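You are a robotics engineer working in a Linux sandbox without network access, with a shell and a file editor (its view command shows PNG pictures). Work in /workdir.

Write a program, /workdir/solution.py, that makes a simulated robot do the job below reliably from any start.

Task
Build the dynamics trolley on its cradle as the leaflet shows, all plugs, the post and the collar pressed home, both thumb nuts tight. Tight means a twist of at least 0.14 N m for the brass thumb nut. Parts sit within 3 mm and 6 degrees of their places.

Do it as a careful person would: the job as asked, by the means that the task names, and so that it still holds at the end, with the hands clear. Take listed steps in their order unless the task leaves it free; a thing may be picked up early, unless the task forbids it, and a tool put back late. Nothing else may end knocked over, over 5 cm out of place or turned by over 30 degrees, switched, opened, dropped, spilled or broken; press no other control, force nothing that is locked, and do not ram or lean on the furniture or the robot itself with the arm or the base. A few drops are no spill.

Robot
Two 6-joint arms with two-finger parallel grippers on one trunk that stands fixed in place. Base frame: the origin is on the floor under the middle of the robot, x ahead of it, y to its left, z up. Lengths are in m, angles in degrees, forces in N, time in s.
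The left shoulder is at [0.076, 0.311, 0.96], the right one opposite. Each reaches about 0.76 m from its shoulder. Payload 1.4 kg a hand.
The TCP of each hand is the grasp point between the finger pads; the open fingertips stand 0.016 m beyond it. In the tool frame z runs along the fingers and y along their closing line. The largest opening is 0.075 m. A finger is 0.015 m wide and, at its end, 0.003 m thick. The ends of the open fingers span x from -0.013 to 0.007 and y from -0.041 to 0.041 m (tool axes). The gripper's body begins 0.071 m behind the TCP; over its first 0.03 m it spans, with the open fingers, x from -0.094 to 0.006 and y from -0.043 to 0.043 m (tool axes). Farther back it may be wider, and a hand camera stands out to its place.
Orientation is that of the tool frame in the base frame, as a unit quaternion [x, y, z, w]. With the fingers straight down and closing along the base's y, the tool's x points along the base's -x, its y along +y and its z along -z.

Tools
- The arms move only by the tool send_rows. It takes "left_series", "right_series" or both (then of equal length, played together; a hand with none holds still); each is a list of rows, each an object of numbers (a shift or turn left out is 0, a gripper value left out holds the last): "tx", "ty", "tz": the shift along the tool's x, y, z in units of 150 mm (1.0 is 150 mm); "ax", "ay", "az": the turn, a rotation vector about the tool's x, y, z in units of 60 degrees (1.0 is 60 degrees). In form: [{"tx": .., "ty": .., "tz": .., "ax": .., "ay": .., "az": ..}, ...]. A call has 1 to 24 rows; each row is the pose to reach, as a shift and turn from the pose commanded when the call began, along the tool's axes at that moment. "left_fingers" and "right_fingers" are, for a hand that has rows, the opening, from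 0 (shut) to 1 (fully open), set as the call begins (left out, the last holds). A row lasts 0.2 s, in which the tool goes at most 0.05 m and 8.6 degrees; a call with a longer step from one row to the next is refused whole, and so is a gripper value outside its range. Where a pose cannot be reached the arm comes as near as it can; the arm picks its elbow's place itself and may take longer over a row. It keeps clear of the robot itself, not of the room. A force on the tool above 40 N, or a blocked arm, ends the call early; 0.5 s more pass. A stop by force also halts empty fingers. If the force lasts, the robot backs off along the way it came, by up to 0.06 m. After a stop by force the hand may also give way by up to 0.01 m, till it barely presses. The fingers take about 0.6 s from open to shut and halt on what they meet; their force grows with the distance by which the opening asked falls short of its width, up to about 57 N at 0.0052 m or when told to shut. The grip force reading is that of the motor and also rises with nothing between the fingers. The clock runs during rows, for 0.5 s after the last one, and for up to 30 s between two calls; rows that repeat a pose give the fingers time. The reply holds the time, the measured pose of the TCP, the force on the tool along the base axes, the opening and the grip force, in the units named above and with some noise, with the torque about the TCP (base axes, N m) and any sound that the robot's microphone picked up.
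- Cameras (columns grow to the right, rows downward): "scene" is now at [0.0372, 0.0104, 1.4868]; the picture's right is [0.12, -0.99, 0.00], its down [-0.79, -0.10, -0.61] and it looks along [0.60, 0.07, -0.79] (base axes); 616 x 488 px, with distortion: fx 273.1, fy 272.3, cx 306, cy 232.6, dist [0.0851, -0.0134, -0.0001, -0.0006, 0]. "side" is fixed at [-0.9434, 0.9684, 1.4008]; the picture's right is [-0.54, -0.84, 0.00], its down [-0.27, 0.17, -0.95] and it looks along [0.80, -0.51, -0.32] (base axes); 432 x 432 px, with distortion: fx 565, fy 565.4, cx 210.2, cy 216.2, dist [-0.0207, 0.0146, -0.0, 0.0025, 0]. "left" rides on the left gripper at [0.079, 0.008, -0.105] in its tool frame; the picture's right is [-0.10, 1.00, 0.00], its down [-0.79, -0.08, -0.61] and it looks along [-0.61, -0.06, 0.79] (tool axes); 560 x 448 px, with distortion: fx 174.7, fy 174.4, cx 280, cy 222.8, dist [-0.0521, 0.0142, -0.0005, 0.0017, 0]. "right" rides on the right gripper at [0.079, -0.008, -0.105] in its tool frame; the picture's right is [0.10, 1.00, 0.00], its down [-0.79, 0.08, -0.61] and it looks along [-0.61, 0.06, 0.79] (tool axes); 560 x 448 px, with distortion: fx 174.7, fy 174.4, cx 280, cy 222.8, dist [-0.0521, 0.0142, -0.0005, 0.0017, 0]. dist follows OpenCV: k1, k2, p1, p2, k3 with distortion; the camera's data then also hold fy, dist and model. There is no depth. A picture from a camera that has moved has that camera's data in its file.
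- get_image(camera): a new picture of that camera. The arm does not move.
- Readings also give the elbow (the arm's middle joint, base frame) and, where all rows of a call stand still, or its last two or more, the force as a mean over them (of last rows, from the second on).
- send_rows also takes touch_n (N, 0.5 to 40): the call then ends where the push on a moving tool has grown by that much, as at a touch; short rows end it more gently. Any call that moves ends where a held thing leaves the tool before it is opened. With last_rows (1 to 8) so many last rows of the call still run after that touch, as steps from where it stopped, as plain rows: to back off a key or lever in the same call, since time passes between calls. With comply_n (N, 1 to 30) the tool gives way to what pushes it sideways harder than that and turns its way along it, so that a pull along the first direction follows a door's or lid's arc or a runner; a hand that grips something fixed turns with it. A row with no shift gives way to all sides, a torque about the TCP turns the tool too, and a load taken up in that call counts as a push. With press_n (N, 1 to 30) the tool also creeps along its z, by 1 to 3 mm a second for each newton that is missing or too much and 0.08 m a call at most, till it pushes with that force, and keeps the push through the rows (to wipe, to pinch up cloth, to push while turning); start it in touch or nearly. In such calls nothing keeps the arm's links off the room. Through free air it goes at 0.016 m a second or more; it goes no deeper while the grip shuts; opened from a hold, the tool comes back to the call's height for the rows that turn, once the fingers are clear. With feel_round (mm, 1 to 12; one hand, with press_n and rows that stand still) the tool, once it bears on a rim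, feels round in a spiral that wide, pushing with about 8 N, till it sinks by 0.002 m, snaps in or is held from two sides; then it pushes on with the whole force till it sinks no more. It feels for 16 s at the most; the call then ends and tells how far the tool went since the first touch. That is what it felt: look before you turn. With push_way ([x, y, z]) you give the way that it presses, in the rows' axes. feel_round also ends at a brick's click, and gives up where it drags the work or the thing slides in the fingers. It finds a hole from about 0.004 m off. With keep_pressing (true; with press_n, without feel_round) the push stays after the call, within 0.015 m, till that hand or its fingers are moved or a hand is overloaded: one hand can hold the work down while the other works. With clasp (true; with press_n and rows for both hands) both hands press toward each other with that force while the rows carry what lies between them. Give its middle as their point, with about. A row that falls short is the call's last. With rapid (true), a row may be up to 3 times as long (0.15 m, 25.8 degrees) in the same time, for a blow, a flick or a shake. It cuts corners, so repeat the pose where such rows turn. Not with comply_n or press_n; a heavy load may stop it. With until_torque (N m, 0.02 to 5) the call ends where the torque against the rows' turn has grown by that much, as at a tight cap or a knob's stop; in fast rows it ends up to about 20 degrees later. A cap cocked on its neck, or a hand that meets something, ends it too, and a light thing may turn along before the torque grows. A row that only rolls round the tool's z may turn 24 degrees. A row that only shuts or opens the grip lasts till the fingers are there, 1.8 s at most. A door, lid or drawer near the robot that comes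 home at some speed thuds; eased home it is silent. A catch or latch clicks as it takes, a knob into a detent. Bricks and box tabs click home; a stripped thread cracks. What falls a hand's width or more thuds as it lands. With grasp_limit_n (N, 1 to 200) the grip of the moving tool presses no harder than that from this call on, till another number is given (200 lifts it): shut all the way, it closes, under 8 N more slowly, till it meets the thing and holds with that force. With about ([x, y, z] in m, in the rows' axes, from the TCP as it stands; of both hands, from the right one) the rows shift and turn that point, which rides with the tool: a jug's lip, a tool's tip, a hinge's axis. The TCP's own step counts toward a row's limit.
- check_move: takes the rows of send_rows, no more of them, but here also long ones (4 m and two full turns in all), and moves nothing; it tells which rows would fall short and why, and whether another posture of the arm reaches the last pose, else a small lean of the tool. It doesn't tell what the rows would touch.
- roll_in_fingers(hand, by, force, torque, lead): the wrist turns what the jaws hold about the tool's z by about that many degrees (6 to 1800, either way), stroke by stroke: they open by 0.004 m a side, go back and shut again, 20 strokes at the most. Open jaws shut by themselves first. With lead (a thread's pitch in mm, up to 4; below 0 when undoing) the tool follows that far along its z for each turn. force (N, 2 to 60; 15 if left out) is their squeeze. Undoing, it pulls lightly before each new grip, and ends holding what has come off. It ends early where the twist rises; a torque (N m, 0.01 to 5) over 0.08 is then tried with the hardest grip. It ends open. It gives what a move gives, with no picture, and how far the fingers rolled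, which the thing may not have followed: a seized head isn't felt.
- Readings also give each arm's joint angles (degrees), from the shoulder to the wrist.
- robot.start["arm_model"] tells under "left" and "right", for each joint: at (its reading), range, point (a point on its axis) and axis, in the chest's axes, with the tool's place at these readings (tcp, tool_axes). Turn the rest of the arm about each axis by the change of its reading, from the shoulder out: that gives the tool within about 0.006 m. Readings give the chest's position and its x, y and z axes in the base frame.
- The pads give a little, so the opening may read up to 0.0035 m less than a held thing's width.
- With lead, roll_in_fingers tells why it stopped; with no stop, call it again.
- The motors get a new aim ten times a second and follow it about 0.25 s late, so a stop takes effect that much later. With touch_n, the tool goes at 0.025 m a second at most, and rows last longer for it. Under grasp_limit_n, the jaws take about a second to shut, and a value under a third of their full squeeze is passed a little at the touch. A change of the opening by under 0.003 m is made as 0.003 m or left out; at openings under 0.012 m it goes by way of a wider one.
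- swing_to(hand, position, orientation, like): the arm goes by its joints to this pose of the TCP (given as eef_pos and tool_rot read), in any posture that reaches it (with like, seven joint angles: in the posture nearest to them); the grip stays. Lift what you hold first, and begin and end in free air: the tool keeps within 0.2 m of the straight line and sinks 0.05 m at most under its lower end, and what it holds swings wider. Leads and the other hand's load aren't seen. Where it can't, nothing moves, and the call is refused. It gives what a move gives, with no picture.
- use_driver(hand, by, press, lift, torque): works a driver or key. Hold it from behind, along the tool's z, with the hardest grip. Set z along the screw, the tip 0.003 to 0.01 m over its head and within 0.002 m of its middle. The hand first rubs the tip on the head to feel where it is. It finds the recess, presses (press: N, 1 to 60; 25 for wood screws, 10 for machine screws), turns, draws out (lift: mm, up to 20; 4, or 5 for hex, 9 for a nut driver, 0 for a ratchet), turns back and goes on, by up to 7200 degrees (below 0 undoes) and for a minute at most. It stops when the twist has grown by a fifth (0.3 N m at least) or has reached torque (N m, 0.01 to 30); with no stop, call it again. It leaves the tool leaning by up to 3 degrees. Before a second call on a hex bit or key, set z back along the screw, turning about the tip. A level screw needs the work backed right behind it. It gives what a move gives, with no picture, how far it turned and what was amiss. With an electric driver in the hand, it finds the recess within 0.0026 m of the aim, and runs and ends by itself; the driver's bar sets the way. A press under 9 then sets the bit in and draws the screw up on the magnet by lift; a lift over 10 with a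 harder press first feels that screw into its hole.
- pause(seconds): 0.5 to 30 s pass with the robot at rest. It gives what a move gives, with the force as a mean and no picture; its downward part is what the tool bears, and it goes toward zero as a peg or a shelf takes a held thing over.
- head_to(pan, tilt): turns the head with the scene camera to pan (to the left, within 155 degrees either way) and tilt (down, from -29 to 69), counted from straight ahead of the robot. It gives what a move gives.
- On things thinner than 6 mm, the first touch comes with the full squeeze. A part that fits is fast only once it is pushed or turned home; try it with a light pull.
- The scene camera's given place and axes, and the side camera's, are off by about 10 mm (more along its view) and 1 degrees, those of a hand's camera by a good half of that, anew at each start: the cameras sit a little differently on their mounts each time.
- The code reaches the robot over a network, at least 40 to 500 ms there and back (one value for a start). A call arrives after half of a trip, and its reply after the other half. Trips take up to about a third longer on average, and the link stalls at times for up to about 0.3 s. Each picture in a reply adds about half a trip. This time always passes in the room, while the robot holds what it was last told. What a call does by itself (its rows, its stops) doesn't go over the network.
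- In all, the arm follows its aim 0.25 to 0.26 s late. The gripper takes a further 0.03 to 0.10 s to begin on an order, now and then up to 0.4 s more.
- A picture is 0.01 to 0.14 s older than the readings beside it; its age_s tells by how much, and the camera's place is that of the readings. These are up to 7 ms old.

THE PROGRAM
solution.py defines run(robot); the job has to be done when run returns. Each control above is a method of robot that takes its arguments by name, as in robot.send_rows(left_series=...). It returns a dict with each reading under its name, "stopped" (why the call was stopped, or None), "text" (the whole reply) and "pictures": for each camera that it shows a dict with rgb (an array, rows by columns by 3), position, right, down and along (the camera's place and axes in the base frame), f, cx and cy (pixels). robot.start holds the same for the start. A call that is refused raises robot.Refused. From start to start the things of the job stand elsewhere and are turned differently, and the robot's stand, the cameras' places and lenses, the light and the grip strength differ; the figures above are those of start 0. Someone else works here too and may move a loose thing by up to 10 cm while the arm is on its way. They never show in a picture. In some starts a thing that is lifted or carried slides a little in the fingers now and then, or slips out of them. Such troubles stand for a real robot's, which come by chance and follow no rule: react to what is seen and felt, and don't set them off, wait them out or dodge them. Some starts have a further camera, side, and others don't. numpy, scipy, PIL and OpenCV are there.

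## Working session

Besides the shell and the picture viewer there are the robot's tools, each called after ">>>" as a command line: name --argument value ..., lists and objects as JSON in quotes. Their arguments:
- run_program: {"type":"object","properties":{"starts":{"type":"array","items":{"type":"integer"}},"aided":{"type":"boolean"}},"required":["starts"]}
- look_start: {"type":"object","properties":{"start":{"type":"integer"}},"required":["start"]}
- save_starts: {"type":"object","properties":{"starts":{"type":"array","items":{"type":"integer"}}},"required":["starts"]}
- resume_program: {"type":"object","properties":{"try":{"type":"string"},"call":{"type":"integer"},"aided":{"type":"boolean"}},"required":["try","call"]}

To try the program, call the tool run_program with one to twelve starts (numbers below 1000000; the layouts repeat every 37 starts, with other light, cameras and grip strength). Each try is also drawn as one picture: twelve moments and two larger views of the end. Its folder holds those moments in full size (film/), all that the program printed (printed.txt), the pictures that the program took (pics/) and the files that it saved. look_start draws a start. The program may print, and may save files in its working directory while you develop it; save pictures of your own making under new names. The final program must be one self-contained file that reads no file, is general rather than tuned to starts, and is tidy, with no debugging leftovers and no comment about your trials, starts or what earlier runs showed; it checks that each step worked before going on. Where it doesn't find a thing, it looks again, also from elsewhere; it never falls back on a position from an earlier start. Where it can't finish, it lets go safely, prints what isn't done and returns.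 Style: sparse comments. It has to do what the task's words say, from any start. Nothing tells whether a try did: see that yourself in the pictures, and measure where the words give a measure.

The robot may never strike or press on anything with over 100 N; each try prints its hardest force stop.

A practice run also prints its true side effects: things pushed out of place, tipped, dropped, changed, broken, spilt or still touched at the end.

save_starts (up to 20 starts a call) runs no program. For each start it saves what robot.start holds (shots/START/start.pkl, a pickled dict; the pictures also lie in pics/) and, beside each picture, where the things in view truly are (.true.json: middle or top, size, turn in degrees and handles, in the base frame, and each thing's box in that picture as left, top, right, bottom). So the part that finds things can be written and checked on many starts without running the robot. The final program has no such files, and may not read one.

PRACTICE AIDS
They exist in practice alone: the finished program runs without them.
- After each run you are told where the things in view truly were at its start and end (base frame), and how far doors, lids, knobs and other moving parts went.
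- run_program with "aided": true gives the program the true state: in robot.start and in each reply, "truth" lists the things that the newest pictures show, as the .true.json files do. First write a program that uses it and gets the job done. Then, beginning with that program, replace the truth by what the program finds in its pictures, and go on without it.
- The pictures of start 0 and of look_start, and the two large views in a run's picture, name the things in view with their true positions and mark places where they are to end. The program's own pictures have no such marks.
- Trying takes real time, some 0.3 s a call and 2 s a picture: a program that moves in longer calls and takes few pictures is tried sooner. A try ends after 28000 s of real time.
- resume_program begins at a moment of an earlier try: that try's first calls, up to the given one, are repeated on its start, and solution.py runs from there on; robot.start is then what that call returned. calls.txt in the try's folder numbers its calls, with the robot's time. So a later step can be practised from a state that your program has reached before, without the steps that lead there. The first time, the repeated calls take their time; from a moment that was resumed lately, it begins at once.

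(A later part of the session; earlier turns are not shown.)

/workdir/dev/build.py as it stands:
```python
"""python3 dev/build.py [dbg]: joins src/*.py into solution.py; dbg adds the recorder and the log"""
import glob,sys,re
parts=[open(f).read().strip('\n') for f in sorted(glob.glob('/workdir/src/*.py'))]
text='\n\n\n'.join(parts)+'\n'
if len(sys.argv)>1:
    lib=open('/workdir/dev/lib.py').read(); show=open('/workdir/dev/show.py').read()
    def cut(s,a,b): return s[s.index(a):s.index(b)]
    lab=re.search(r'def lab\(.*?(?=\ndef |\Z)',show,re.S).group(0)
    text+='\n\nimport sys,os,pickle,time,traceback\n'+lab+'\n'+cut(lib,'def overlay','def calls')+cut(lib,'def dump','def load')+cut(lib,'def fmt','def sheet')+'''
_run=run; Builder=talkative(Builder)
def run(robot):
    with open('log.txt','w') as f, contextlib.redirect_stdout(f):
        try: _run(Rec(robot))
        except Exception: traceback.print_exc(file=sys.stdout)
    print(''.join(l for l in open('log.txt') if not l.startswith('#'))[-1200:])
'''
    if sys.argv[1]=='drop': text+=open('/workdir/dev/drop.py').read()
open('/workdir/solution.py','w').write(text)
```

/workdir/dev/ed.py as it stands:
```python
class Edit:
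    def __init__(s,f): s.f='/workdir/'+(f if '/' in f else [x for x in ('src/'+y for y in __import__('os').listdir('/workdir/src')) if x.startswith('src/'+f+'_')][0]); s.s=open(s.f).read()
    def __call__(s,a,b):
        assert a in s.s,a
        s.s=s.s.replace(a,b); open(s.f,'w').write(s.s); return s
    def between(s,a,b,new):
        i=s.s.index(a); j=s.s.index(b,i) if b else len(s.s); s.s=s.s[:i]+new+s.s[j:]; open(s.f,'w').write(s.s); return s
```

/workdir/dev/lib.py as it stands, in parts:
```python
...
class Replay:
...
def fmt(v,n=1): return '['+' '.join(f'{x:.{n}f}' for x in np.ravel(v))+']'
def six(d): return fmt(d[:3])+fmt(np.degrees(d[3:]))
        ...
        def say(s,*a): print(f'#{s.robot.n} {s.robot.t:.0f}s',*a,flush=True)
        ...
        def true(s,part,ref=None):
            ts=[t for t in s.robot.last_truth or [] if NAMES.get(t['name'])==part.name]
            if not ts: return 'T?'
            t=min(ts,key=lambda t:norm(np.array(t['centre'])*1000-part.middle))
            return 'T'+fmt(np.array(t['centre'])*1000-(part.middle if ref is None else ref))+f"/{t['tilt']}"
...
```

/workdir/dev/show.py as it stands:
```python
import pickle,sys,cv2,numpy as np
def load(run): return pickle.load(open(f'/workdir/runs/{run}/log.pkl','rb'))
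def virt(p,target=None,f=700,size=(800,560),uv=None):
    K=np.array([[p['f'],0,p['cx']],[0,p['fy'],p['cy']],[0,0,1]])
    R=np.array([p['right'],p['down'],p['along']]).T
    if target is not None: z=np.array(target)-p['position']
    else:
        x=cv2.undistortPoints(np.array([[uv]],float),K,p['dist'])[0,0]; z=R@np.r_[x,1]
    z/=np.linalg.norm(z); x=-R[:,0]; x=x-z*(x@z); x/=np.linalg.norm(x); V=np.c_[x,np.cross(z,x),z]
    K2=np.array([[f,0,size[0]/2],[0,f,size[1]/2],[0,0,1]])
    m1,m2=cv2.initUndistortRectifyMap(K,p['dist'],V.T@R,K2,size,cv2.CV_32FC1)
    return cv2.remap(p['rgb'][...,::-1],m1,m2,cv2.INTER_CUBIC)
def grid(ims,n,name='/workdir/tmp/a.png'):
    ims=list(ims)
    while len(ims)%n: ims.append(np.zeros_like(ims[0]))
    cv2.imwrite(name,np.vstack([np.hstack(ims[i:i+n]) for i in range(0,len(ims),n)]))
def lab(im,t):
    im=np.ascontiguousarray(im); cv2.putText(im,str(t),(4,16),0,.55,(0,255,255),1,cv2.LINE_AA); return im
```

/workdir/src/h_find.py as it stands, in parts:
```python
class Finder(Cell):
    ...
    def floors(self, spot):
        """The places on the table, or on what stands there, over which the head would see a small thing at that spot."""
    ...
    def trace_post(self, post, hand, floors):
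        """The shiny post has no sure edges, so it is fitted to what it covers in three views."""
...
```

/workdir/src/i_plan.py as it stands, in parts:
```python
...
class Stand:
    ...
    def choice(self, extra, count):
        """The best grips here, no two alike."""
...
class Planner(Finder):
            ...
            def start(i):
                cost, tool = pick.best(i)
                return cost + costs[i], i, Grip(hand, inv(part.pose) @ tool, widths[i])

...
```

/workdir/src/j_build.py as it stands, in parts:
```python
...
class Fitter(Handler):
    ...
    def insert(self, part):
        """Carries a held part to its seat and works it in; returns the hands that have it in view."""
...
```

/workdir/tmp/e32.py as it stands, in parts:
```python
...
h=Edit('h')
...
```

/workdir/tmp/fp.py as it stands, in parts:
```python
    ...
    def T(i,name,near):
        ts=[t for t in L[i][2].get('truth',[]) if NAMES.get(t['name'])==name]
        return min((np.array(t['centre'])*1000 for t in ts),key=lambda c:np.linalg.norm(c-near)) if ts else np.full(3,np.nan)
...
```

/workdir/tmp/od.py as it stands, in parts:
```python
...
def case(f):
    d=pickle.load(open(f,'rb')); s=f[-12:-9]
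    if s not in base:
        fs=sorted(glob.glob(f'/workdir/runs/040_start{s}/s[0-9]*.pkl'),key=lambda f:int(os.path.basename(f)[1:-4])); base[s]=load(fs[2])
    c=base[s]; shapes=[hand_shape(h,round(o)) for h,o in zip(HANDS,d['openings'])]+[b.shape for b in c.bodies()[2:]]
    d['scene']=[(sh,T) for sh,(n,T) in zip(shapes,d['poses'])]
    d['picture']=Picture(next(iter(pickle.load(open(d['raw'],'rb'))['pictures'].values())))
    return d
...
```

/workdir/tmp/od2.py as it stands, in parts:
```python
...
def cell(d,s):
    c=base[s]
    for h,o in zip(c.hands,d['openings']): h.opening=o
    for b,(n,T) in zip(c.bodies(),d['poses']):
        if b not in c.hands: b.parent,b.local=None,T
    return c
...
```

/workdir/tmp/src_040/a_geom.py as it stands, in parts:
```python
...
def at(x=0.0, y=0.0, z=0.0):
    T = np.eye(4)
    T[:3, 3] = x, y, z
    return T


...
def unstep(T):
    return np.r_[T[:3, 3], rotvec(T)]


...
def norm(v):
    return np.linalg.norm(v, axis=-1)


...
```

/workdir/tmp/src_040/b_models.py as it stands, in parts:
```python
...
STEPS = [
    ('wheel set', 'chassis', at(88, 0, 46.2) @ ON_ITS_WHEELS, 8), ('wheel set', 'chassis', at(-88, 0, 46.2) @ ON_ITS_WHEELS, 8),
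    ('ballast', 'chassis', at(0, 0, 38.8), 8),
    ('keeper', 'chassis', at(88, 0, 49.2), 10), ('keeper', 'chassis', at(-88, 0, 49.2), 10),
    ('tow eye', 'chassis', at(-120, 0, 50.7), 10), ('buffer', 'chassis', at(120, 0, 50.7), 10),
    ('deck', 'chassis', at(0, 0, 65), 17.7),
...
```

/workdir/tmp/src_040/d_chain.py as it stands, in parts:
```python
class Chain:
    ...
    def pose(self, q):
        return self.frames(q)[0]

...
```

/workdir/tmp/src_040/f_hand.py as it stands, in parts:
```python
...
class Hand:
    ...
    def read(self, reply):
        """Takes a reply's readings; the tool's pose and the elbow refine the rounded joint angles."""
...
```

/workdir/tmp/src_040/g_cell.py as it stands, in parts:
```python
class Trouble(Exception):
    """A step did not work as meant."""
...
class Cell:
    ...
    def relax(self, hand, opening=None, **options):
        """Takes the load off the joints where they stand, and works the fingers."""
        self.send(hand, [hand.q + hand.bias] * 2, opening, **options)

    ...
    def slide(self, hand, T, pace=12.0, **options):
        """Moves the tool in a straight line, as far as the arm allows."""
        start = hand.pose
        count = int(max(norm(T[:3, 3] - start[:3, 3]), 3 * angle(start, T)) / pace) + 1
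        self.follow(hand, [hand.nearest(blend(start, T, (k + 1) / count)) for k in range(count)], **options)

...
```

```bash
cd /workdir; cat > dev/post.py <<'E'
class Dropper(Builder):
    """Practice only: troubles with the post."""
    def event(s,*names):
        if not hasattr(s,'events'):
            s._rng=np.random.default_rng(int(s.robot.start['left_eef_pos'][0]*1e4)+int(s.robot.start['right_eef_pos'][1]*-1e4))
            s.events=list(s._rng.choice(['drop','drop','far','lay','slide','seat'],2)); s.say('EVENTS',s.events)
        if s.current.name=='post' and s.events and s.events[0] in names: return s.events.pop(0)
    def fall(s,part,way):
        hand=part.parent
        s.slide(hand,at(*way)@hand.pose,6,free=False)
        s.say('DROP',part.name,fmt(way,0),fmt(part.middle,0))
        with contextlib.suppress(Trouble): s.relax(hand,max(hand.width+16,20))
        s.slide(hand,at(z=25)@hand.pose,8,free=False)
        s.relax(hand,0); s.relax(hand); hand.emptied=True
        raise Trouble('dropped on purpose')
    def grasp(s,part,grip):
        if part.name=='post': s.say('GRASP',fmt(part.middle),fmt(part.pose[:3,2],2),s.true(part))
        super().grasp(part,grip)
        e=s.event('drop','far','lay'); rng=s._rng
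        if e=='lay': part.slid=True; s.say('LAY'); raise Trouble('laid down on purpose')
        if e:
            way=np.r_[rng.normal(0,1,2)*(4 if e=='drop' else 15)+(0 if e=='drop' else np.array([15,10])),0]
            way[2]=-rng.uniform(0,15) if norm(way)<8 else 0
            s.fall(part,way)
    def line_up(s,part,*a):
        super().line_up(part,*a); e=s.event('slide','seat')
        if e=='seat': s.fall(part,np.r_[s._rng.normal(0,3,2),8])
        if e=='slide': part.local=part.local@at(z=s._rng.uniform(15,22)); s.say('SLIDE')
    def build(s):
        s.todo=[STEPS[7],STEPS[10]]; super().build()
Builder=Dropper; Dropper.__qualname__='Dropper'
E
python3 - <<'E'
import sys; sys.path.insert(0,'/workdir/dev')
from ed import Edit
Edit('dev/build.py')("if sys.argv[1]=='drop': text+=open('/workdir/dev/drop.py').read()","if sys.argv[1]!='dbg': text+=open(f'/workdir/dev/{sys.argv[1]}.py').read()")
Edit('dev/lib.py')("f'{r:.2f}',six(unstep(part.pose))); return r","f'{r:.2f}',fmt(part.middle,0),fmt(part.pose[:3,2],2),s.true(part)); return r")
E
cd tmp; cat > od3.py <<'E'
from od import *
from od2 import cell
def run(names):
    ds=[case(f'posts/{a}.pkl') for a in names]; c=cell(ds[0],names[0][:3]); c.head.local=at(37,10,1487)
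    post=next(p for p in c.parts if p.name=='post'); post.carrier=next(p for p in c.parts if p.name=='deck'); post.place=at(0,0,13.8)
    hand=c.hands[1]; it=iter(ds+ds[:1]); c.view=lambda *a:True
    class Cam: pass
    def look(h,*a):
        d=next(it); h.picture=d['picture']; cell(d,names[0][:3])
        h.camera.parent=None; h.camera.local=d['camera']
    c.look=look; c.on_table=lambda:[]
    t=time.time(); r=c.trace_post(post,hand,c.floors(ds[0]['spot'])); T=ds[0]['truth']
    print(names[0],f'{r:.2f}',fmt(post.middle-np.array(T['centre'])*1000),fmt(post.pose[:3,2],2),T['tilt'],T['yaw'],f'{time.time()-t:.1f}s')
for a,b in zip(sys.argv[1::2],sys.argv[2::2]): run([a,b])
import resource; print(resource.getrusage(0).ru_maxrss/1e3)
E
export OMP_NUM_THREADS=1 OPENBLAS_NUM_THREADS=1; python3 od3.py 260_0816 260_0818 260_0855 260_0857 261_0867 261_0869 262_1040 262_1042 264_2132 264_2135 264_2159 264_2162 265_1196 265_1198 265_1239 265_1242 265_1259 265_1262 267_0893 267_0895 268_0984 268_0986 268_0999 268_1001 276_0870 276_0872 276_0949 276_0951 276_0898 276_0900
```

```text
260_0816 1.56 [-1.9 13.3 -18.4] [-0.33 0.94 0.00] 32 -171.0 1.1s
260_0855 0.98 [-0.5 1.1 -2.2] [-0.32 0.42 0.85] 32 -171.0 1.3s
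261_0867 0.91 [-44.0 27.2 24.5] [-0.00 -0.00 1.00] 90 -119.0 0.7s
262_1040 2.89 [-1.0 1.3 -1.4] [0.91 0.42 -0.00] 90 -65.0 1.2s
264_2132 1.00 [103.8 7.2 12.5] [-0.00 0.00 1.00] 0 142.0 1.3s
264_2159 1.12 [34.6 -100.1 -9.5] [-0.00 0.00 1.00] 0 142.0 1.0s
265_1196 0.90 [106.4 20.7 -1.5] [0.00 0.00 1.00] 0 -180.0 1.4s
265_1239 2.72 [-3.7 -0.0 -3.4] [0.38 0.93 0.00] 90 158.0 1.0s
265_1259 1.02 [-162.5 174.2 -1.5] [0.00 0.00 1.00] 90 158.0 0.9s
267_0893 0.88 [-3.1 1.9 -1.4] [1.00 -0.04 0.00] 90 87.0 1.2s
268_0984 0.94 [60.9 22.5 0.5] [-0.00 0.00 1.00] 0 -175.0 1.5s
268_0999 0.88 [56.6 26.2 0.5] [-0.00 0.00 1.00] 0 -175.0 1.4s
276_0870 0.77 [2.7 0.4 -0.5] [-0.00 0.00 1.00] 0 -176.0 1.4s
276_0949 1.03 [4.7 -302.2 784.5] [-0.00 0.00 1.00] 90 -48.0 1.2s
276_0898 0.88 [-100.5 -381.1 762.5] [-0.00 0.00 1.00] 90 -48.0 1.2s
503.58
```

```bash
cd /workdir; python3 - <<'E'
import sys; sys.path.insert(0,'/workdir/dev')
from ed import Edit
Edit('c')("(flank - 1.2 * beyond * (axes[:, 2] < 0.1))","(flank - 1.2 * beyond * (1 - facing ** 2))")("A shadow goes on past the ends of a lying one.","A shadow, unlike the post, goes on past its ends.")
Edit('h')("scores = each.mean(0) + np.sort(each, 0)[choice // 2]","scores = each.mean(0) + np.sort(each, 0)[:2].mean(0)")
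Edit('tmp/od3.py')("it=iter(ds+ds[:1])","it=iter(ds)")("for a,b in zip(sys.argv[1::2],sys.argv[2::2]): run([a,b])","for a in sys.argv[1:]: run([a[:4]+n for n in a[4:].split(',')])")
E
cd tmp; export OMP_NUM_THREADS=1 OPENBLAS_NUM_THREADS=1; python3 od3.py 260_0816,0818,0855;  python3 od3.py 260_0855,0857,0867 264_2132,2135,2162 264_2159,2162,2190 264_2164,2166,2192 265_1239,1242,1257 265_1259,1262,1230 268_0984,0986,1001 268_0999,1001,0984 276_0949,0951,0898 276_0898,0900,0893 276_0921,0923,0945 276_0953,0955,0959 268_0988,0990,0994
```

```text
260_0816 0.92 [-0.2 0.3 -2.2] [-0.31 0.43 0.85] 32 -171.0 1.2s
290.096
260_0855 0.95 [-1.3 0.7 -2.2] [-0.30 0.44 0.85] 32 -171.0 1.1s
264_2132 0.48 [-0.6 1.3 -0.0] [-0.00 0.00 1.00] 0 142.0 1.0s
264_2159 0.52 [-1.0 -0.4 0.1] [-0.00 0.00 1.00] 0 142.0 1.2s
264_2164 0.50 [-0.1 1.3 -0.1] [-0.07 -0.12 0.99] 0 142.0 1.1s
265_1239 2.31 [-3.4 -0.0 -3.4] [0.38 0.93 -0.00] 90 158.0 1.0s
265_1259 0.04 [-159.4 56.0 -25.4] [0.15 0.99 0.00] 90 158.0 0.8s
268_0984 0.23 [28.3 -60.9 -45.4] [-0.97 -0.24 0.00] 0 -175.0 1.3s
268_0999 0.27 [4.6 0.5 -0.5] [-0.00 0.00 1.00] 0 -175.0 1.3s
276_0949 0.08 [-69.7 -337.4 762.5] [-0.00 0.00 1.00] 90 -48.0 1.0s
276_0898 -0.45 [-65.0 -326.0 738.6] [0.99 -0.16 0.00] 90 -48.0 1.0s
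276_0921 0.01 [34.5 -317.4 737.6] [-0.93 -0.36 0.00] 90 -48.0 1.2s
276_0953 0.13 [-65.7 -321.7 762.5] [-0.00 0.00 1.00] 90 -48.0 1.0s
268_0988 -0.25 [-84.6 -201.5 -21.5] [-0.00 0.00 1.00] 0 -175.0 0.8s
489.708
```

```bash
cd /workdir; python3 - <<'E'
import sys; sys.path.insert(0,'/workdir/dev')
from ed import Edit
Edit('c')("+ 150 * facing * top","+ 200 * facing * top")
E
cp -r src tmp/src_041; python3 dev/build.py post && python3 -c "import solution"
```

```text
(no output)
```

>>> run_program --starts '[296,297,298,299,301,305,306,300,302,304]' --aided true

```text
start 296: the program ran to its end; ended at 486 s after 260 calls; force stops 0; side effects: none; picture: runs/041_start296/film.png
truly, at the start (base frame, m): wheel set middle [0.4, 0.535, 0.785], turned -93.0 degrees; wheel set middle [0.396, 0.457, 0.785], turned -93.0 degrees; ballast block middle [0.509, 0.514, 0.772], turned -93.0 degrees; trolley deck middle [0.571, 0.451, 0.779], turned -93.0 degrees; brass mass middle [0.447, -0.135, 0.776], turned 177.0 degrees; brass mass middle [0.444, -0.215, 0.776], turned 177.0 degrees; red mass middle [0.44, -0.295, 0.777], turned 177.0 degrees; timing card middle [0.578, -0.221, 0.789], turned -93.0 degrees; axle keeper middle [0.313, 0.451, 0.749], turned 100.0 degrees; brass thumb nut middle [0.372, -0.127, 0.769], turned 177.0 degrees; axle keeper middle [0.379, 0.3, 0.749], turned 6.0 degrees; brass thumb nut middle [0.369, -0.192, 0.769], turned 177.0 degrees; mass post middle [0.365, -0.297, 0.778], turned 177.0 degrees; grip collar middle [0.367, -0.247, 0.769], turned 177.0 degrees; card clip middle [0.517, -0.133, 0.773], turned -93.0 degrees; red buffer middle [0.51, -0.293, 0.766], turned -93.0 degrees
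truly, at the end (base frame, m): wheel set middle [0.4, 0.535, 0.785], turned -93.0 degrees; wheel set middle [0.396, 0.457, 0.785], turned -93.0 degrees; ballast block middle [0.509, 0.514, 0.772], turned -93.0 degrees; trolley deck middle [0.537, 0.099, 0.812], turned -90.0 degrees; brass mass middle [0.447, -0.135, 0.776], turned 177.0 degrees; brass mass middle [0.444, -0.215, 0.776], turned 177.0 degrees; red mass middle [0.44, -0.295, 0.777], turned 177.0 degrees; timing card middle [0.578, -0.221, 0.789], turned -93.0 degrees; axle keeper middle [0.313, 0.451, 0.749], turned 100.0 degrees; brass thumb nut middle [0.372, -0.127, 0.769], turned 177.0 degrees; axle keeper middle [0.379, 0.3, 0.749], turned 6.0 degrees; brass thumb nut middle [0.37, -0.192, 0.769], turned 177.0 degrees; mass post middle [0.537, 0.099, 0.836], turned 100.0 degrees; grip collar middle [0.367, -0.247, 0.769], turned 177.0 degrees; card clip middle [0.517, -0.133, 0.773], turned -93.0 degrees; red buffer middle [0.51, -0.293, 0.766], turned -93.0 degrees
Fitting the post, attempt 1: laid down on purpose.
Fitting the post, attempt 2: the post was not found.
Fitting the post, attempt 3: dropped on purpose.
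The trolley is built.

start 297: the program ran to its end; ended at 1846 s after 706 calls; force stops 0; side effects: none; picture: runs/041_start297/film.png
truly, at the start (base frame, m): wheel set middle [0.32, 0.366, 0.785], turned -87.0 degrees; wheel set middle [0.323, 0.288, 0.785], turned -87.0 degrees; ballast block middle [0.43, 0.355, 0.772], turned -87.0 degrees; trolley deck middle [0.498, 0.298, 0.779], turned -87.0 degrees; brass mass middle [0.381, -0.284, 0.776], turned -176.0 degrees; brass mass middle [0.387, -0.364, 0.776], turned -176.0 degrees; red mass middle [0.393, -0.444, 0.777], turned -176.0 degrees; timing card middle [0.521, -0.354, 0.789], turned -86.0 degrees; axle keeper middle [0.243, 0.181, 0.749], turned 71.0 degrees; brass thumb nut middle [0.305, -0.285, 0.769], turned -176.0 degrees; axle keeper middle [0.357, 0.209, 0.764], turned -87.0 degrees; brass thumb nut middle [0.31, -0.35, 0.769], turned -176.0 degrees; mass post middle [0.318, -0.455, 0.778], turned -176.0 degrees; grip collar middle [0.315, -0.405, 0.769], turned -176.0 degrees; card clip middle [0.45, -0.274, 0.773], turned -86.0 degrees; red buffer middle [0.462, -0.433, 0.766], turned -86.0 degrees
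truly, at the end (base frame, m): wheel set middle [0.32, 0.366, 0.785], turned -87.0 degrees; wheel set middle [0.323, 0.288, 0.785], turned -87.0 degrees; ballast block middle [0.43, 0.355, 0.772], turned -87.0 degrees; trolley deck middle [0.437, -0.051, 0.812], turned -90.0 degrees; brass mass middle [0.381, -0.284, 0.776], turned -176.0 degrees; brass mass middle [0.387, -0.364, 0.776], turned -176.0 degrees; red mass middle [0.393, -0.444, 0.777], turned -176.0 degrees; timing card middle [0.521, -0.354, 0.789], turned -86.0 degrees; axle keeper middle [0.243, 0.181, 0.749], turned 71.0 degrees; brass thumb nut middle [0.305, -0.285, 0.769], turned -176.0 degrees; axle keeper middle [0.357, 0.209, 0.764], turned -87.0 degrees; brass thumb nut middle [0.31, -0.35, 0.769], turned -176.0 degrees; mass post middle [0.657, -0.124, 0.746], turned 142.0 degrees; grip collar middle [0.315, -0.405, 0.769], turned -176.0 degrees; card clip middle [0.45, -0.274, 0.773], turned -86.0 degrees; red buffer middle [0.462, -0.433, 0.766], turned -86.0 degrees
Fitting the post, attempt 1: dropped on purpose.
Fitting the post, attempt 2: the post was not found.
Fitting the post, attempt 3: the post was not found.
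Fitting the post, attempt 4: the post was not found.
Fitting the post, attempt 5: the post was not found.
Fitting the post, attempt 6: the post was not found.
Fitting the post, attempt 7: the post was not found.
Fitting the post, attempt 8: the post was not found.
Fitting the post, attempt 9: the post was not found.
Stopped: fitting the post failed. Not done: post

start 298: the program ran to its end; ended at 316 s after 168 calls; force stops 0; side effects: none; picture: runs/041_start298/film.png
truly, at the start (base frame, m): wheel set middle [0.524, 0.461, 0.785], turned -93.0 degrees; wheel set middle [0.519, 0.384, 0.785], turned -93.0 degrees; ballast block middle [0.632, 0.439, 0.772], turned -93.0 degrees; trolley deck middle [0.694, 0.375, 0.779], turned -93.0 degrees; brass mass middle [0.499, -0.173, 0.776], turned 176.0 degrees; brass mass middle [0.493, -0.253, 0.776], turned 176.0 degrees; red mass middle [0.488, -0.333, 0.777], turned 176.0 degrees; timing card middle [0.628, -0.262, 0.789], turned -94.0 degrees; axle keeper middle [0.484, 0.305, 0.764], turned -93.0 degrees; brass thumb nut middle [0.424, -0.163, 0.769], turned 176.0 degrees; axle keeper middle [0.544, 0.301, 0.764], turned -93.0 degrees; brass thumb nut middle [0.42, -0.228, 0.769], turned 176.0 degrees; mass post middle [0.413, -0.333, 0.778], turned 176.0 degrees; grip collar middle [0.416, -0.283, 0.769], turned 176.0 degrees; card clip middle [0.569, -0.173, 0.773], turned -94.0 degrees; red buffer middle [0.559, -0.332, 0.766], turned -94.0 degrees
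truly, at the end (base frame, m): wheel set middle [0.524, 0.461, 0.785], turned -93.0 degrees; wheel set middle [0.519, 0.384, 0.785], turned -93.0 degrees; ballast block middle [0.632, 0.439, 0.772], turned -93.0 degrees; trolley deck middle [0.587, 0.05, 0.812], turned -90.0 degrees; brass mass middle [0.499, -0.173, 0.776], turned 176.0 degrees; brass mass middle [0.493, -0.253, 0.776], turned 176.0 degrees; red mass middle [0.488, -0.333, 0.777], turned 176.0 degrees; timing card middle [0.628, -0.262, 0.789], turned -94.0 degrees; axle keeper middle [0.484, 0.305, 0.764], turned -93.0 degrees; brass thumb nut middle [0.424, -0.163, 0.769], turned 176.0 degrees; axle keeper middle [0.544, 0.301, 0.764], turned -93.0 degrees; brass thumb nut middle [0.42, -0.228, 0.769], turned 176.0 degrees; mass post middle [0.587, 0.05, 0.836], turned 176.0 degrees; grip collar middle [0.416, -0.283, 0.769], turned 176.0 degrees; card clip middle [0.569, -0.173, 0.773], turned -94.0 degrees; red buffer middle [0.559, -0.332, 0.766], turned -94.0 degrees
Fitting the post, attempt 1: dropped on purpose.
Fitting the post, attempt 2: dropped on purpose.
The trolley is built.

start 299: the program ran to its end; ended at 462 s after 262 calls; force stops 0; side effects: none; picture: runs/041_start299/film.png
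truly, at the start (base frame, m): wheel set middle [0.386, 0.495, 0.785], turned -92.0 degrees; wheel set middle [0.384, 0.417, 0.785], turned -92.0 degrees; ballast block middle [0.496, 0.476, 0.772], turned -92.0 degrees; trolley deck middle [0.559, 0.414, 0.779], turned -92.0 degrees; brass mass middle [0.427, -0.147, 0.776], turned -174.0 degrees; brass mass middle [0.435, -0.227, 0.776], turned -174.0 degrees; red mass middle [0.444, -0.306, 0.777], turned -174.0 degrees; timing card middle [0.569, -0.212, 0.789], turned -84.0 degrees; axle keeper middle [0.292, 0.38, 0.749], turned -90.0 degrees; brass thumb nut middle [0.352, -0.15, 0.769], turned -174.0 degrees; axle keeper middle [0.406, 0.571, 0.749], turned -172.0 degrees; brass thumb nut middle [0.358, -0.215, 0.769], turned -174.0 degrees; mass post middle [0.37, -0.319, 0.778], turned -174.0 degrees; grip collar middle [0.364, -0.27, 0.769], turned -174.0 degrees; card clip middle [0.496, -0.135, 0.773], turned -84.0 degrees; red buffer middle [0.513, -0.293, 0.766], turned -84.0 degrees
truly, at the end (base frame, m): wheel set middle [0.386, 0.495, 0.785], turned -92.0 degrees; wheel set middle [0.384, 0.417, 0.785], turned -92.0 degrees; ballast block middle [0.496, 0.476, 0.772], turned -92.0 degrees; trolley deck middle [0.487, 0.099, 0.812], turned -90.0 degrees; brass mass middle [0.427, -0.147, 0.776], turned -174.0 degrees; brass mass middle [0.435, -0.227, 0.776], turned -174.0 degrees; red mass middle [0.444, -0.306, 0.777], turned -174.0 degrees; timing card middle [0.569, -0.212, 0.789], turned -84.0 degrees; axle keeper middle [0.292, 0.38, 0.749], turned -90.0 degrees; brass thumb nut middle [0.352, -0.15, 0.769], turned -174.0 degrees; axle keeper middle [0.406, 0.571, 0.749], turned -172.0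 degrees; brass thumb nut middle [0.358, -0.215, 0.769], turned -174.0 degrees; mass post middle [0.487, 0.099, 0.836], turned -150.0 degrees; grip collar middle [0.364, -0.27, 0.769], turned -174.0 degrees; card clip middle [0.496, -0.135, 0.773], turned -84.0 degrees; red buffer middle [0.513, -0.293, 0.766], turned -84.0 degrees
Fitting the post, attempt 1: the post touches too soon.
Fitting the post, attempt 2: dropped on purpose.
The trolley is built.

start 301: the program ran to its end; ended at 393 s after 239 calls; force stops 0; side effects: none; picture: runs/041_start301/film.png
truly, at the start (base frame, m): wheel set middle [0.398, 0.3, 0.785], turned -75.0 degrees; wheel set middle [0.418, 0.225, 0.785], turned -75.0 degrees; ballast block middle [0.508, 0.313, 0.772], turned -75.0 degrees; trolley deck middle [0.586, 0.272, 0.779], turned -75.0 degrees; brass mass middle [0.481, -0.326, 0.776], turned -179.0 degrees; brass mass middle [0.482, -0.406, 0.776], turned -179.0 degrees; red mass middle [0.484, -0.486, 0.777], turned -179.0 degrees; timing card middle [0.617, -0.404, 0.789], turned -89.0 degrees; axle keeper middle [0.41, 0.139, 0.764], turned -75.0 degrees; brass thumb nut middle [0.406, -0.323, 0.769], turned -179.0 degrees; axle keeper middle [0.314, 0.338, 0.749], turned -138.0 degrees; brass thumb nut middle [0.407, -0.388, 0.769], turned -179.0 degrees; mass post middle [0.409, -0.493, 0.778], turned -179.0 degrees; grip collar middle [0.408, -0.443, 0.769], turned -179.0 degrees; card clip middle [0.551, -0.32, 0.773], turned -89.0 degrees; red buffer middle [0.554, -0.48, 0.766], turned -89.0 degrees
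truly, at the end (base frame, m): wheel set middle [0.398, 0.3, 0.785], turned -75.0 degrees; wheel set middle [0.418, 0.225, 0.785], turned -75.0 degrees; ballast block middle [0.508, 0.313, 0.772], turned -75.0 degrees; trolley deck middle [0.538, -0.101, 0.812], turned -90.0 degrees; brass mass middle [0.481, -0.326, 0.776], turned -179.0 degrees; brass mass middle [0.483, -0.406, 0.776], turned -179.0 degrees; red mass middle [0.485, -0.485, 0.777], turned -163.0 degrees; timing card middle [0.618, -0.404, 0.789], turned -89.0 degrees; axle keeper middle [0.41, 0.139, 0.764], turned -75.0 degrees; brass thumb nut middle [0.406, -0.323, 0.769], turned -179.0 degrees; axle keeper middle [0.314, 0.338, 0.749], turned -138.0 degrees; brass thumb nut middle [0.407, -0.388, 0.769], turned -179.0 degrees; mass post middle [0.454, -0.499, 0.768], turned 56.0 degrees; grip collar middle [0.408, -0.443, 0.769], turned -179.0 degrees; card clip middle [0.551, -0.32, 0.773], turned -89.0 degrees; red buffer middle [0.554, -0.479, 0.766], turned -89.0 degrees
Fitting the post, attempt 1: dropped on purpose.
Fitting the post, attempt 2: dropped on purpose.
Fitting the post, attempt 3: the right fingers do not get to the post.
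Fitting the post, attempt 4: no grip brings the post to its place.
Fitting the post, attempt 5: no grip brings the post to its place.
Fitting the post, attempt 6: no grip brings the post to its place.
Fitting the post, attempt 7: no grip brings the post to its place.
Fitting the post, attempt 8: no grip brings the post to its place.
Fitting the post, attempt 9: no grip brings the post to its place.
Stopped: fitting the post failed. Not done: post

start 305: the program ran to its end; ended at 1124 s after 535 calls; force stops 0; side effects: none; picture: runs/041_start305/film.png
truly, at the start (base frame, m): wheel set middle [0.448, 0.379, 0.785], turned -91.0 degrees; wheel set middle [0.446, 0.301, 0.785], turned -91.0 degrees; ballast block middle [0.557, 0.36, 0.772], turned -91.0 degrees; trolley deck middle [0.621, 0.299, 0.779], turned -91.0 degrees; brass mass middle [0.504, -0.232, 0.776], turned -173.0 degrees; brass mass middle [0.514, -0.312, 0.776], turned -173.0 degrees; red mass middle [0.525, -0.391, 0.777], turned -173.0 degrees; timing card middle [0.648, -0.294, 0.789], turned -83.0 degrees; axle keeper middle [0.414, 0.221, 0.764], turned -91.0 degrees; brass thumb nut middle [0.429, -0.237, 0.769], turned -173.0 degrees; axle keeper middle [0.431, 0.163, 0.749], turned 175.0 degrees; brass thumb nut middle [0.437, -0.301, 0.769], turned -173.0 degrees; mass post middle [0.451, -0.405, 0.778], turned -173.0 degrees; grip collar middle [0.444, -0.356, 0.769], turned -173.0 degrees; card clip middle [0.573, -0.218, 0.773], turned -83.0 degrees; red buffer middle [0.593, -0.376, 0.766], turned -83.0 degrees
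truly, at the end (base frame, m): wheel set middle [0.448, 0.379, 0.785], turned -91.0 degrees; wheel set middle [0.446, 0.301, 0.785], turned -91.0 degrees; ballast block middle [0.557, 0.36, 0.772], turned -91.0 degrees; trolley deck middle [0.587, 0.0, 0.812], turned -90.0 degrees; brass mass middle [0.504, -0.232, 0.776], turned -173.0 degrees; brass mass middle [0.514, -0.312, 0.776], turned -173.0 degrees; red mass middle [0.525, -0.391, 0.777], turned -173.0 degrees; timing card middle [0.648, -0.294, 0.789], turned -83.0 degrees; axle keeper middle [0.414, 0.221, 0.764], turned -91.0 degrees; brass thumb nut middle [0.429, -0.237, 0.769], turned -173.0 degrees; axle keeper middle [0.431, 0.163, 0.749], turned 175.0 degrees; brass thumb nut middle [0.437, -0.301, 0.769], turned -173.0 degrees; mass post middle [0.587, 0.0, 0.836], turned 165.0 degrees; grip collar middle [0.444, -0.356, 0.769], turned -173.0 degrees; card clip middle [0.573, -0.218, 0.773], turned -83.0 degrees; red buffer middle [0.593, -0.376, 0.766], turned -83.0 degrees
Fitting the post, attempt 1: laid down on purpose.
Fitting the post, attempt 2: no grip brings the post to its place.
Fitting the post, attempt 3: no grip brings the post to its place.
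Fitting the post, attempt 4: the post was not found.
Fitting the post, attempt 5: the right fingers missed the post.
Fitting the post, attempt 6: dropped on purpose.
Fitting the post, attempt 7: the post has slid in the fingers.
Fitting the post, attempt 8: the post cannot be set in with this grip.
The trolley is built.

start 306: the program ran to its end; ended at 1536 s after 1013 calls; force stops 0; side effects: none; picture: runs/041_start306/film.png
truly, at the start (base frame, m): wheel set middle [0.377, 0.474, 0.785], turned -92.0 degrees; wheel set middle [0.375, 0.396, 0.785], turned -92.0 degrees; ballast block middle [0.486, 0.455, 0.772], turned -92.0 degrees; trolley deck middle [0.55, 0.393, 0.779], turned -92.0 degrees; brass mass middle [0.39, -0.181, 0.776], turned -179.0 degrees; brass mass middle [0.391, -0.261, 0.776], turned -179.0 degrees; red mass middle [0.392, -0.341, 0.777], turned -179.0 degrees; timing card middle [0.526, -0.26, 0.789], turned -89.0 degrees; axle keeper middle [0.343, 0.316, 0.764], turned -92.0 degrees; brass thumb nut middle [0.315, -0.177, 0.769], turned -179.0 degrees; axle keeper middle [0.403, 0.314, 0.764], turned -92.0 degrees; brass thumb nut middle [0.316, -0.242, 0.769], turned -179.0 degrees; mass post middle [0.317, -0.347, 0.778], turned -179.0 degrees; grip collar middle [0.316, -0.297, 0.769], turned -179.0 degrees; card clip middle [0.46, -0.176, 0.773], turned -89.0 degrees; red buffer middle [0.462, -0.335, 0.766], turned -89.0 degrees
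truly, at the end (base frame, m): wheel set middle [0.377, 0.474, 0.785], turned -92.0 degrees; wheel set middle [0.375, 0.396, 0.785], turned -92.0 degrees; ballast block middle [0.486, 0.455, 0.772], turned -92.0 degrees; trolley deck middle [0.487, 0.049, 0.812], turned -90.0 degrees; brass mass middle [0.39, -0.181, 0.776], turned -179.0 degrees; brass mass middle [0.391, -0.261, 0.776], turned -179.0 degrees; red mass middle [0.392, -0.341, 0.777], turned -179.0 degrees; timing card middle [0.526, -0.26, 0.789], turned -89.0 degrees; axle keeper middle [0.343, 0.316, 0.764], turned -92.0 degrees; brass thumb nut middle [0.315, -0.177, 0.769], turned -179.0 degrees; axle keeper middle [0.403, 0.314, 0.764], turned -92.0 degrees; brass thumb nut middle [0.316, -0.242, 0.769], turned -179.0 degrees; mass post middle [0.486, 0.049, 0.836], turned 172.0 degrees; grip collar middle [0.316, -0.297, 0.769], turned -179.0 degrees; card clip middle [0.46, -0.176, 0.773], turned -89.0 degrees; red buffer middle [0.462, -0.335, 0.766], turned -89.0 degrees
Fitting the post, attempt 1: the post touches too soon.
Fitting the post, attempt 2: laid down on purpose.
Fitting the post, attempt 3: the post does not go in.
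Fitting the post, attempt 4: the post does not go in.
Fitting the post, attempt 5: the post has come out of its seat.
The trolley is built.

start 300: the program ran to its end; ended at 546 s after 322 calls; force stops 0; side effects: none; picture: runs/041_start300/film.png
truly, at the start (base frame, m): wheel set middle [0.376, 0.345, 0.785], turned -95.0 degrees; wheel set middle [0.369, 0.267, 0.785], turned -95.0 degrees; ballast block middle [0.484, 0.32, 0.772], turned -95.0 degrees; trolley deck middle [0.544, 0.255, 0.779], turned -95.0 degrees; brass mass middle [0.362, -0.297, 0.776], turned -174.0 degrees; brass mass middle [0.37, -0.376, 0.776], turned -174.0 degrees; red mass middle [0.379, -0.456, 0.777], turned -174.0 degrees; timing card middle [0.505, -0.362, 0.789], turned -84.0 degrees; axle keeper middle [0.333, 0.189, 0.764], turned -95.0 degrees; brass thumb nut middle [0.287, -0.3, 0.769], turned -174.0 degrees; axle keeper middle [0.393, 0.184, 0.764], turned -95.0 degrees; brass thumb nut middle [0.294, -0.365, 0.769], turned -174.0 degrees; mass post middle [0.305, -0.469, 0.778], turned -174.0 degrees; grip collar middle [0.3, -0.419, 0.769], turned -174.0 degrees; card clip middle [0.431, -0.284, 0.773], turned -84.0 degrees; red buffer middle [0.448, -0.443, 0.766], turned -84.0 degrees
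truly, at the end (base frame, m): wheel set middle [0.376, 0.345, 0.785], turned -95.0 degrees; wheel set middle [0.369, 0.267, 0.785], turned -95.0 degrees; ballast block middle [0.484, 0.32, 0.772], turned -95.0 degrees; trolley deck middle [0.438, -0.05, 0.812], turned -90.0 degrees; brass mass middle [0.362, -0.297, 0.776], turned -174.0 degrees; brass mass middle [0.37, -0.376, 0.776], turned -174.0 degrees; red mass middle [0.379, -0.456, 0.777], turned -174.0 degrees; timing card middle [0.505, -0.362, 0.789], turned -84.0 degrees; axle keeper middle [0.333, 0.189, 0.764], turned -95.0 degrees; brass thumb nut middle [0.287, -0.3, 0.769], turned -174.0 degrees; axle keeper middle [0.393, 0.184, 0.764], turned -95.0 degrees; brass thumb nut middle [0.294, -0.365, 0.769], turned -174.0 degrees; mass post middle [0.439, -0.05, 0.836], turned -77.0 degrees; grip collar middle [0.3, -0.419, 0.769], turned -174.0 degrees; card clip middle [0.431, -0.284, 0.773], turned -84.0 degrees; red buffer middle [0.448, -0.443, 0.766], turned -84.0 degrees
Fitting the post, attempt 1: dropped on purpose.
Fitting the post, attempt 2: dropped on purpose.
Fitting the post, attempt 3: the left fingers missed the post.
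Fitting the post, attempt 4: the left fingers missed the post.
Fitting the post, attempt 5: the left fingers missed the post.
The trolley is built.

start 302: the program ran to its end; ended at 735 s after 450 calls; force stops 0; side effects: none; picture: runs/041_start302/film.png
truly, at the start (base frame, m): wheel set middle [0.423, 0.441, 0.785], turned -90.0 degrees; wheel set middle [0.423, 0.363, 0.785], turned -90.0 degrees; ballast block middle [0.533, 0.425, 0.772], turned -90.0 degrees; trolley deck middle [0.598, 0.365, 0.779], turned -90.0 degrees; brass mass middle [0.473, -0.185, 0.776], turned 180.0 degrees; brass mass middle [0.473, -0.265, 0.776], turned 180.0 degrees; red mass middle [0.473, -0.345, 0.777], turned 180.0 degrees; timing card middle [0.608, -0.265, 0.789], turned -90.0 degrees; axle keeper middle [0.403, 0.508, 0.749], turned -149.0 degrees; brass thumb nut middle [0.398, -0.18, 0.769], turned 180.0 degrees; axle keeper middle [0.549, 0.221, 0.749], turned -167.0 degrees; brass thumb nut middle [0.398, -0.245, 0.769], turned 180.0 degrees; mass post middle [0.398, -0.35, 0.778], turned 180.0 degrees; grip collar middle [0.398, -0.3, 0.769], turned 180.0 degrees; card clip middle [0.543, -0.18, 0.773], turned -90.0 degrees; red buffer middle [0.543, -0.34, 0.766], turned -90.0 degrees
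truly, at the end (base frame, m): wheel set middle [0.423, 0.441, 0.785], turned -90.0 degrees; wheel set middle [0.423, 0.363, 0.785], turned -90.0 degrees; ballast block middle [0.533, 0.425, 0.772], turned -90.0 degrees; trolley deck middle [0.434, 0.058, 0.777], turned -8.0 degrees; brass mass middle [0.473, -0.185, 0.776], turned 180.0 degrees; brass mass middle [0.473, -0.265, 0.776], turned 180.0 degrees; red mass middle [0.473, -0.345, 0.777], turned 180.0 degrees; timing card middle [0.608, -0.265, 0.789], turned -90.0 degrees; axle keeper middle [0.403, 0.508, 0.749], turned -149.0 degrees; brass thumb nut middle [0.398, -0.18, 0.769], turned 180.0 degrees; axle keeper middle [0.549, 0.221, 0.749], turned -167.0 degrees; brass thumb nut middle [0.398, -0.245, 0.769], turned 180.0 degrees; mass post middle [0.427, 0.058, 0.799], turned -86.0 degrees; grip collar middle [0.398, -0.3, 0.769], turned 180.0 degrees; card clip middle [0.543, -0.18, 0.773], turned -90.0 degrees; red buffer middle [0.543, -0.34, 0.766], turned -90.0 degrees
Fitting the post, attempt 1: the post touches too soon.
Fitting the post, attempt 2: dropped on purpose.
Fitting the post, attempt 3: the left fingers do not get to the post.
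Fitting the post, attempt 4: the left fingers do not get to the post.
Fitting the post, attempt 5: the post does not go in.
The trolley is built.

start 304: the program ran to its end; ended at 328 s after 223 calls; force stops 0; side effects: none; picture: runs/041_start304/film.png
truly, at the start (base frame, m): wheel set middle [0.378, 0.466, 0.785], turned -94.0 degrees; wheel set middle [0.373, 0.388, 0.785], turned -94.0 degrees; ballast block middle [0.487, 0.443, 0.772], turned -94.0 degrees; trolley deck middle [0.548, 0.379, 0.779], turned -94.0 degrees; brass mass middle [0.395, -0.198, 0.776], turned -169.0 degrees; brass mass middle [0.409, -0.276, 0.776], turned -169.0 degrees; red mass middle [0.424, -0.355, 0.777], turned -169.0 degrees; timing card middle [0.542, -0.252, 0.789], turned -79.0 degrees; axle keeper middle [0.338, 0.309, 0.764], turned -94.0 degrees; brass thumb nut middle [0.32, -0.206, 0.769], turned -169.0 degrees; axle keeper middle [0.398, 0.305, 0.764], turned -94.0 degrees; brass thumb nut middle [0.332, -0.27, 0.769], turned -169.0 degrees; mass post middle [0.351, -0.374, 0.778], turned -169.0 degrees; grip collar middle [0.342, -0.324, 0.769], turned -169.0 degrees; card clip middle [0.463, -0.18, 0.773], turned -79.0 degrees; red buffer middle [0.492, -0.337, 0.766], turned -79.0 degrees
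truly, at the end (base frame, m): wheel set middle [0.378, 0.466, 0.785], turned -94.0 degrees; wheel set middle [0.373, 0.388, 0.785], turned -94.0 degrees; ballast block middle [0.487, 0.443, 0.772], turned -94.0 degrees; trolley deck middle [0.333, -0.082, 0.76], turned -73.0 degrees; brass mass middle [0.396, -0.199, 0.776], turned 176.0 degrees; brass mass middle [0.409, -0.276, 0.776], turned -169.0 degrees; red mass middle [0.424, -0.355, 0.777], turned -169.0 degrees; timing card middle [0.542, -0.251, 0.789], turned -79.0 degrees; axle keeper middle [0.338, 0.309, 0.764], turned -94.0 degrees; brass thumb nut middle [0.33, -0.2, 0.772], turned 137.0 degrees; axle keeper middle [0.398, 0.305, 0.764], turned -94.0 degrees; brass thumb nut middle [0.332, -0.27, 0.769], turned -169.0 degrees; mass post middle [0.333, -0.08, 0.783], turned -54.0 degrees; grip collar middle [0.342, -0.324, 0.769], turned -169.0 degrees; card clip middle [0.463, -0.18, 0.773], turned -79.0 degrees; red buffer middle [0.492, -0.337, 0.766], turned -79.0 degrees
Fitting the post, attempt 1: the post touches too soon.
The trolley is built.
```

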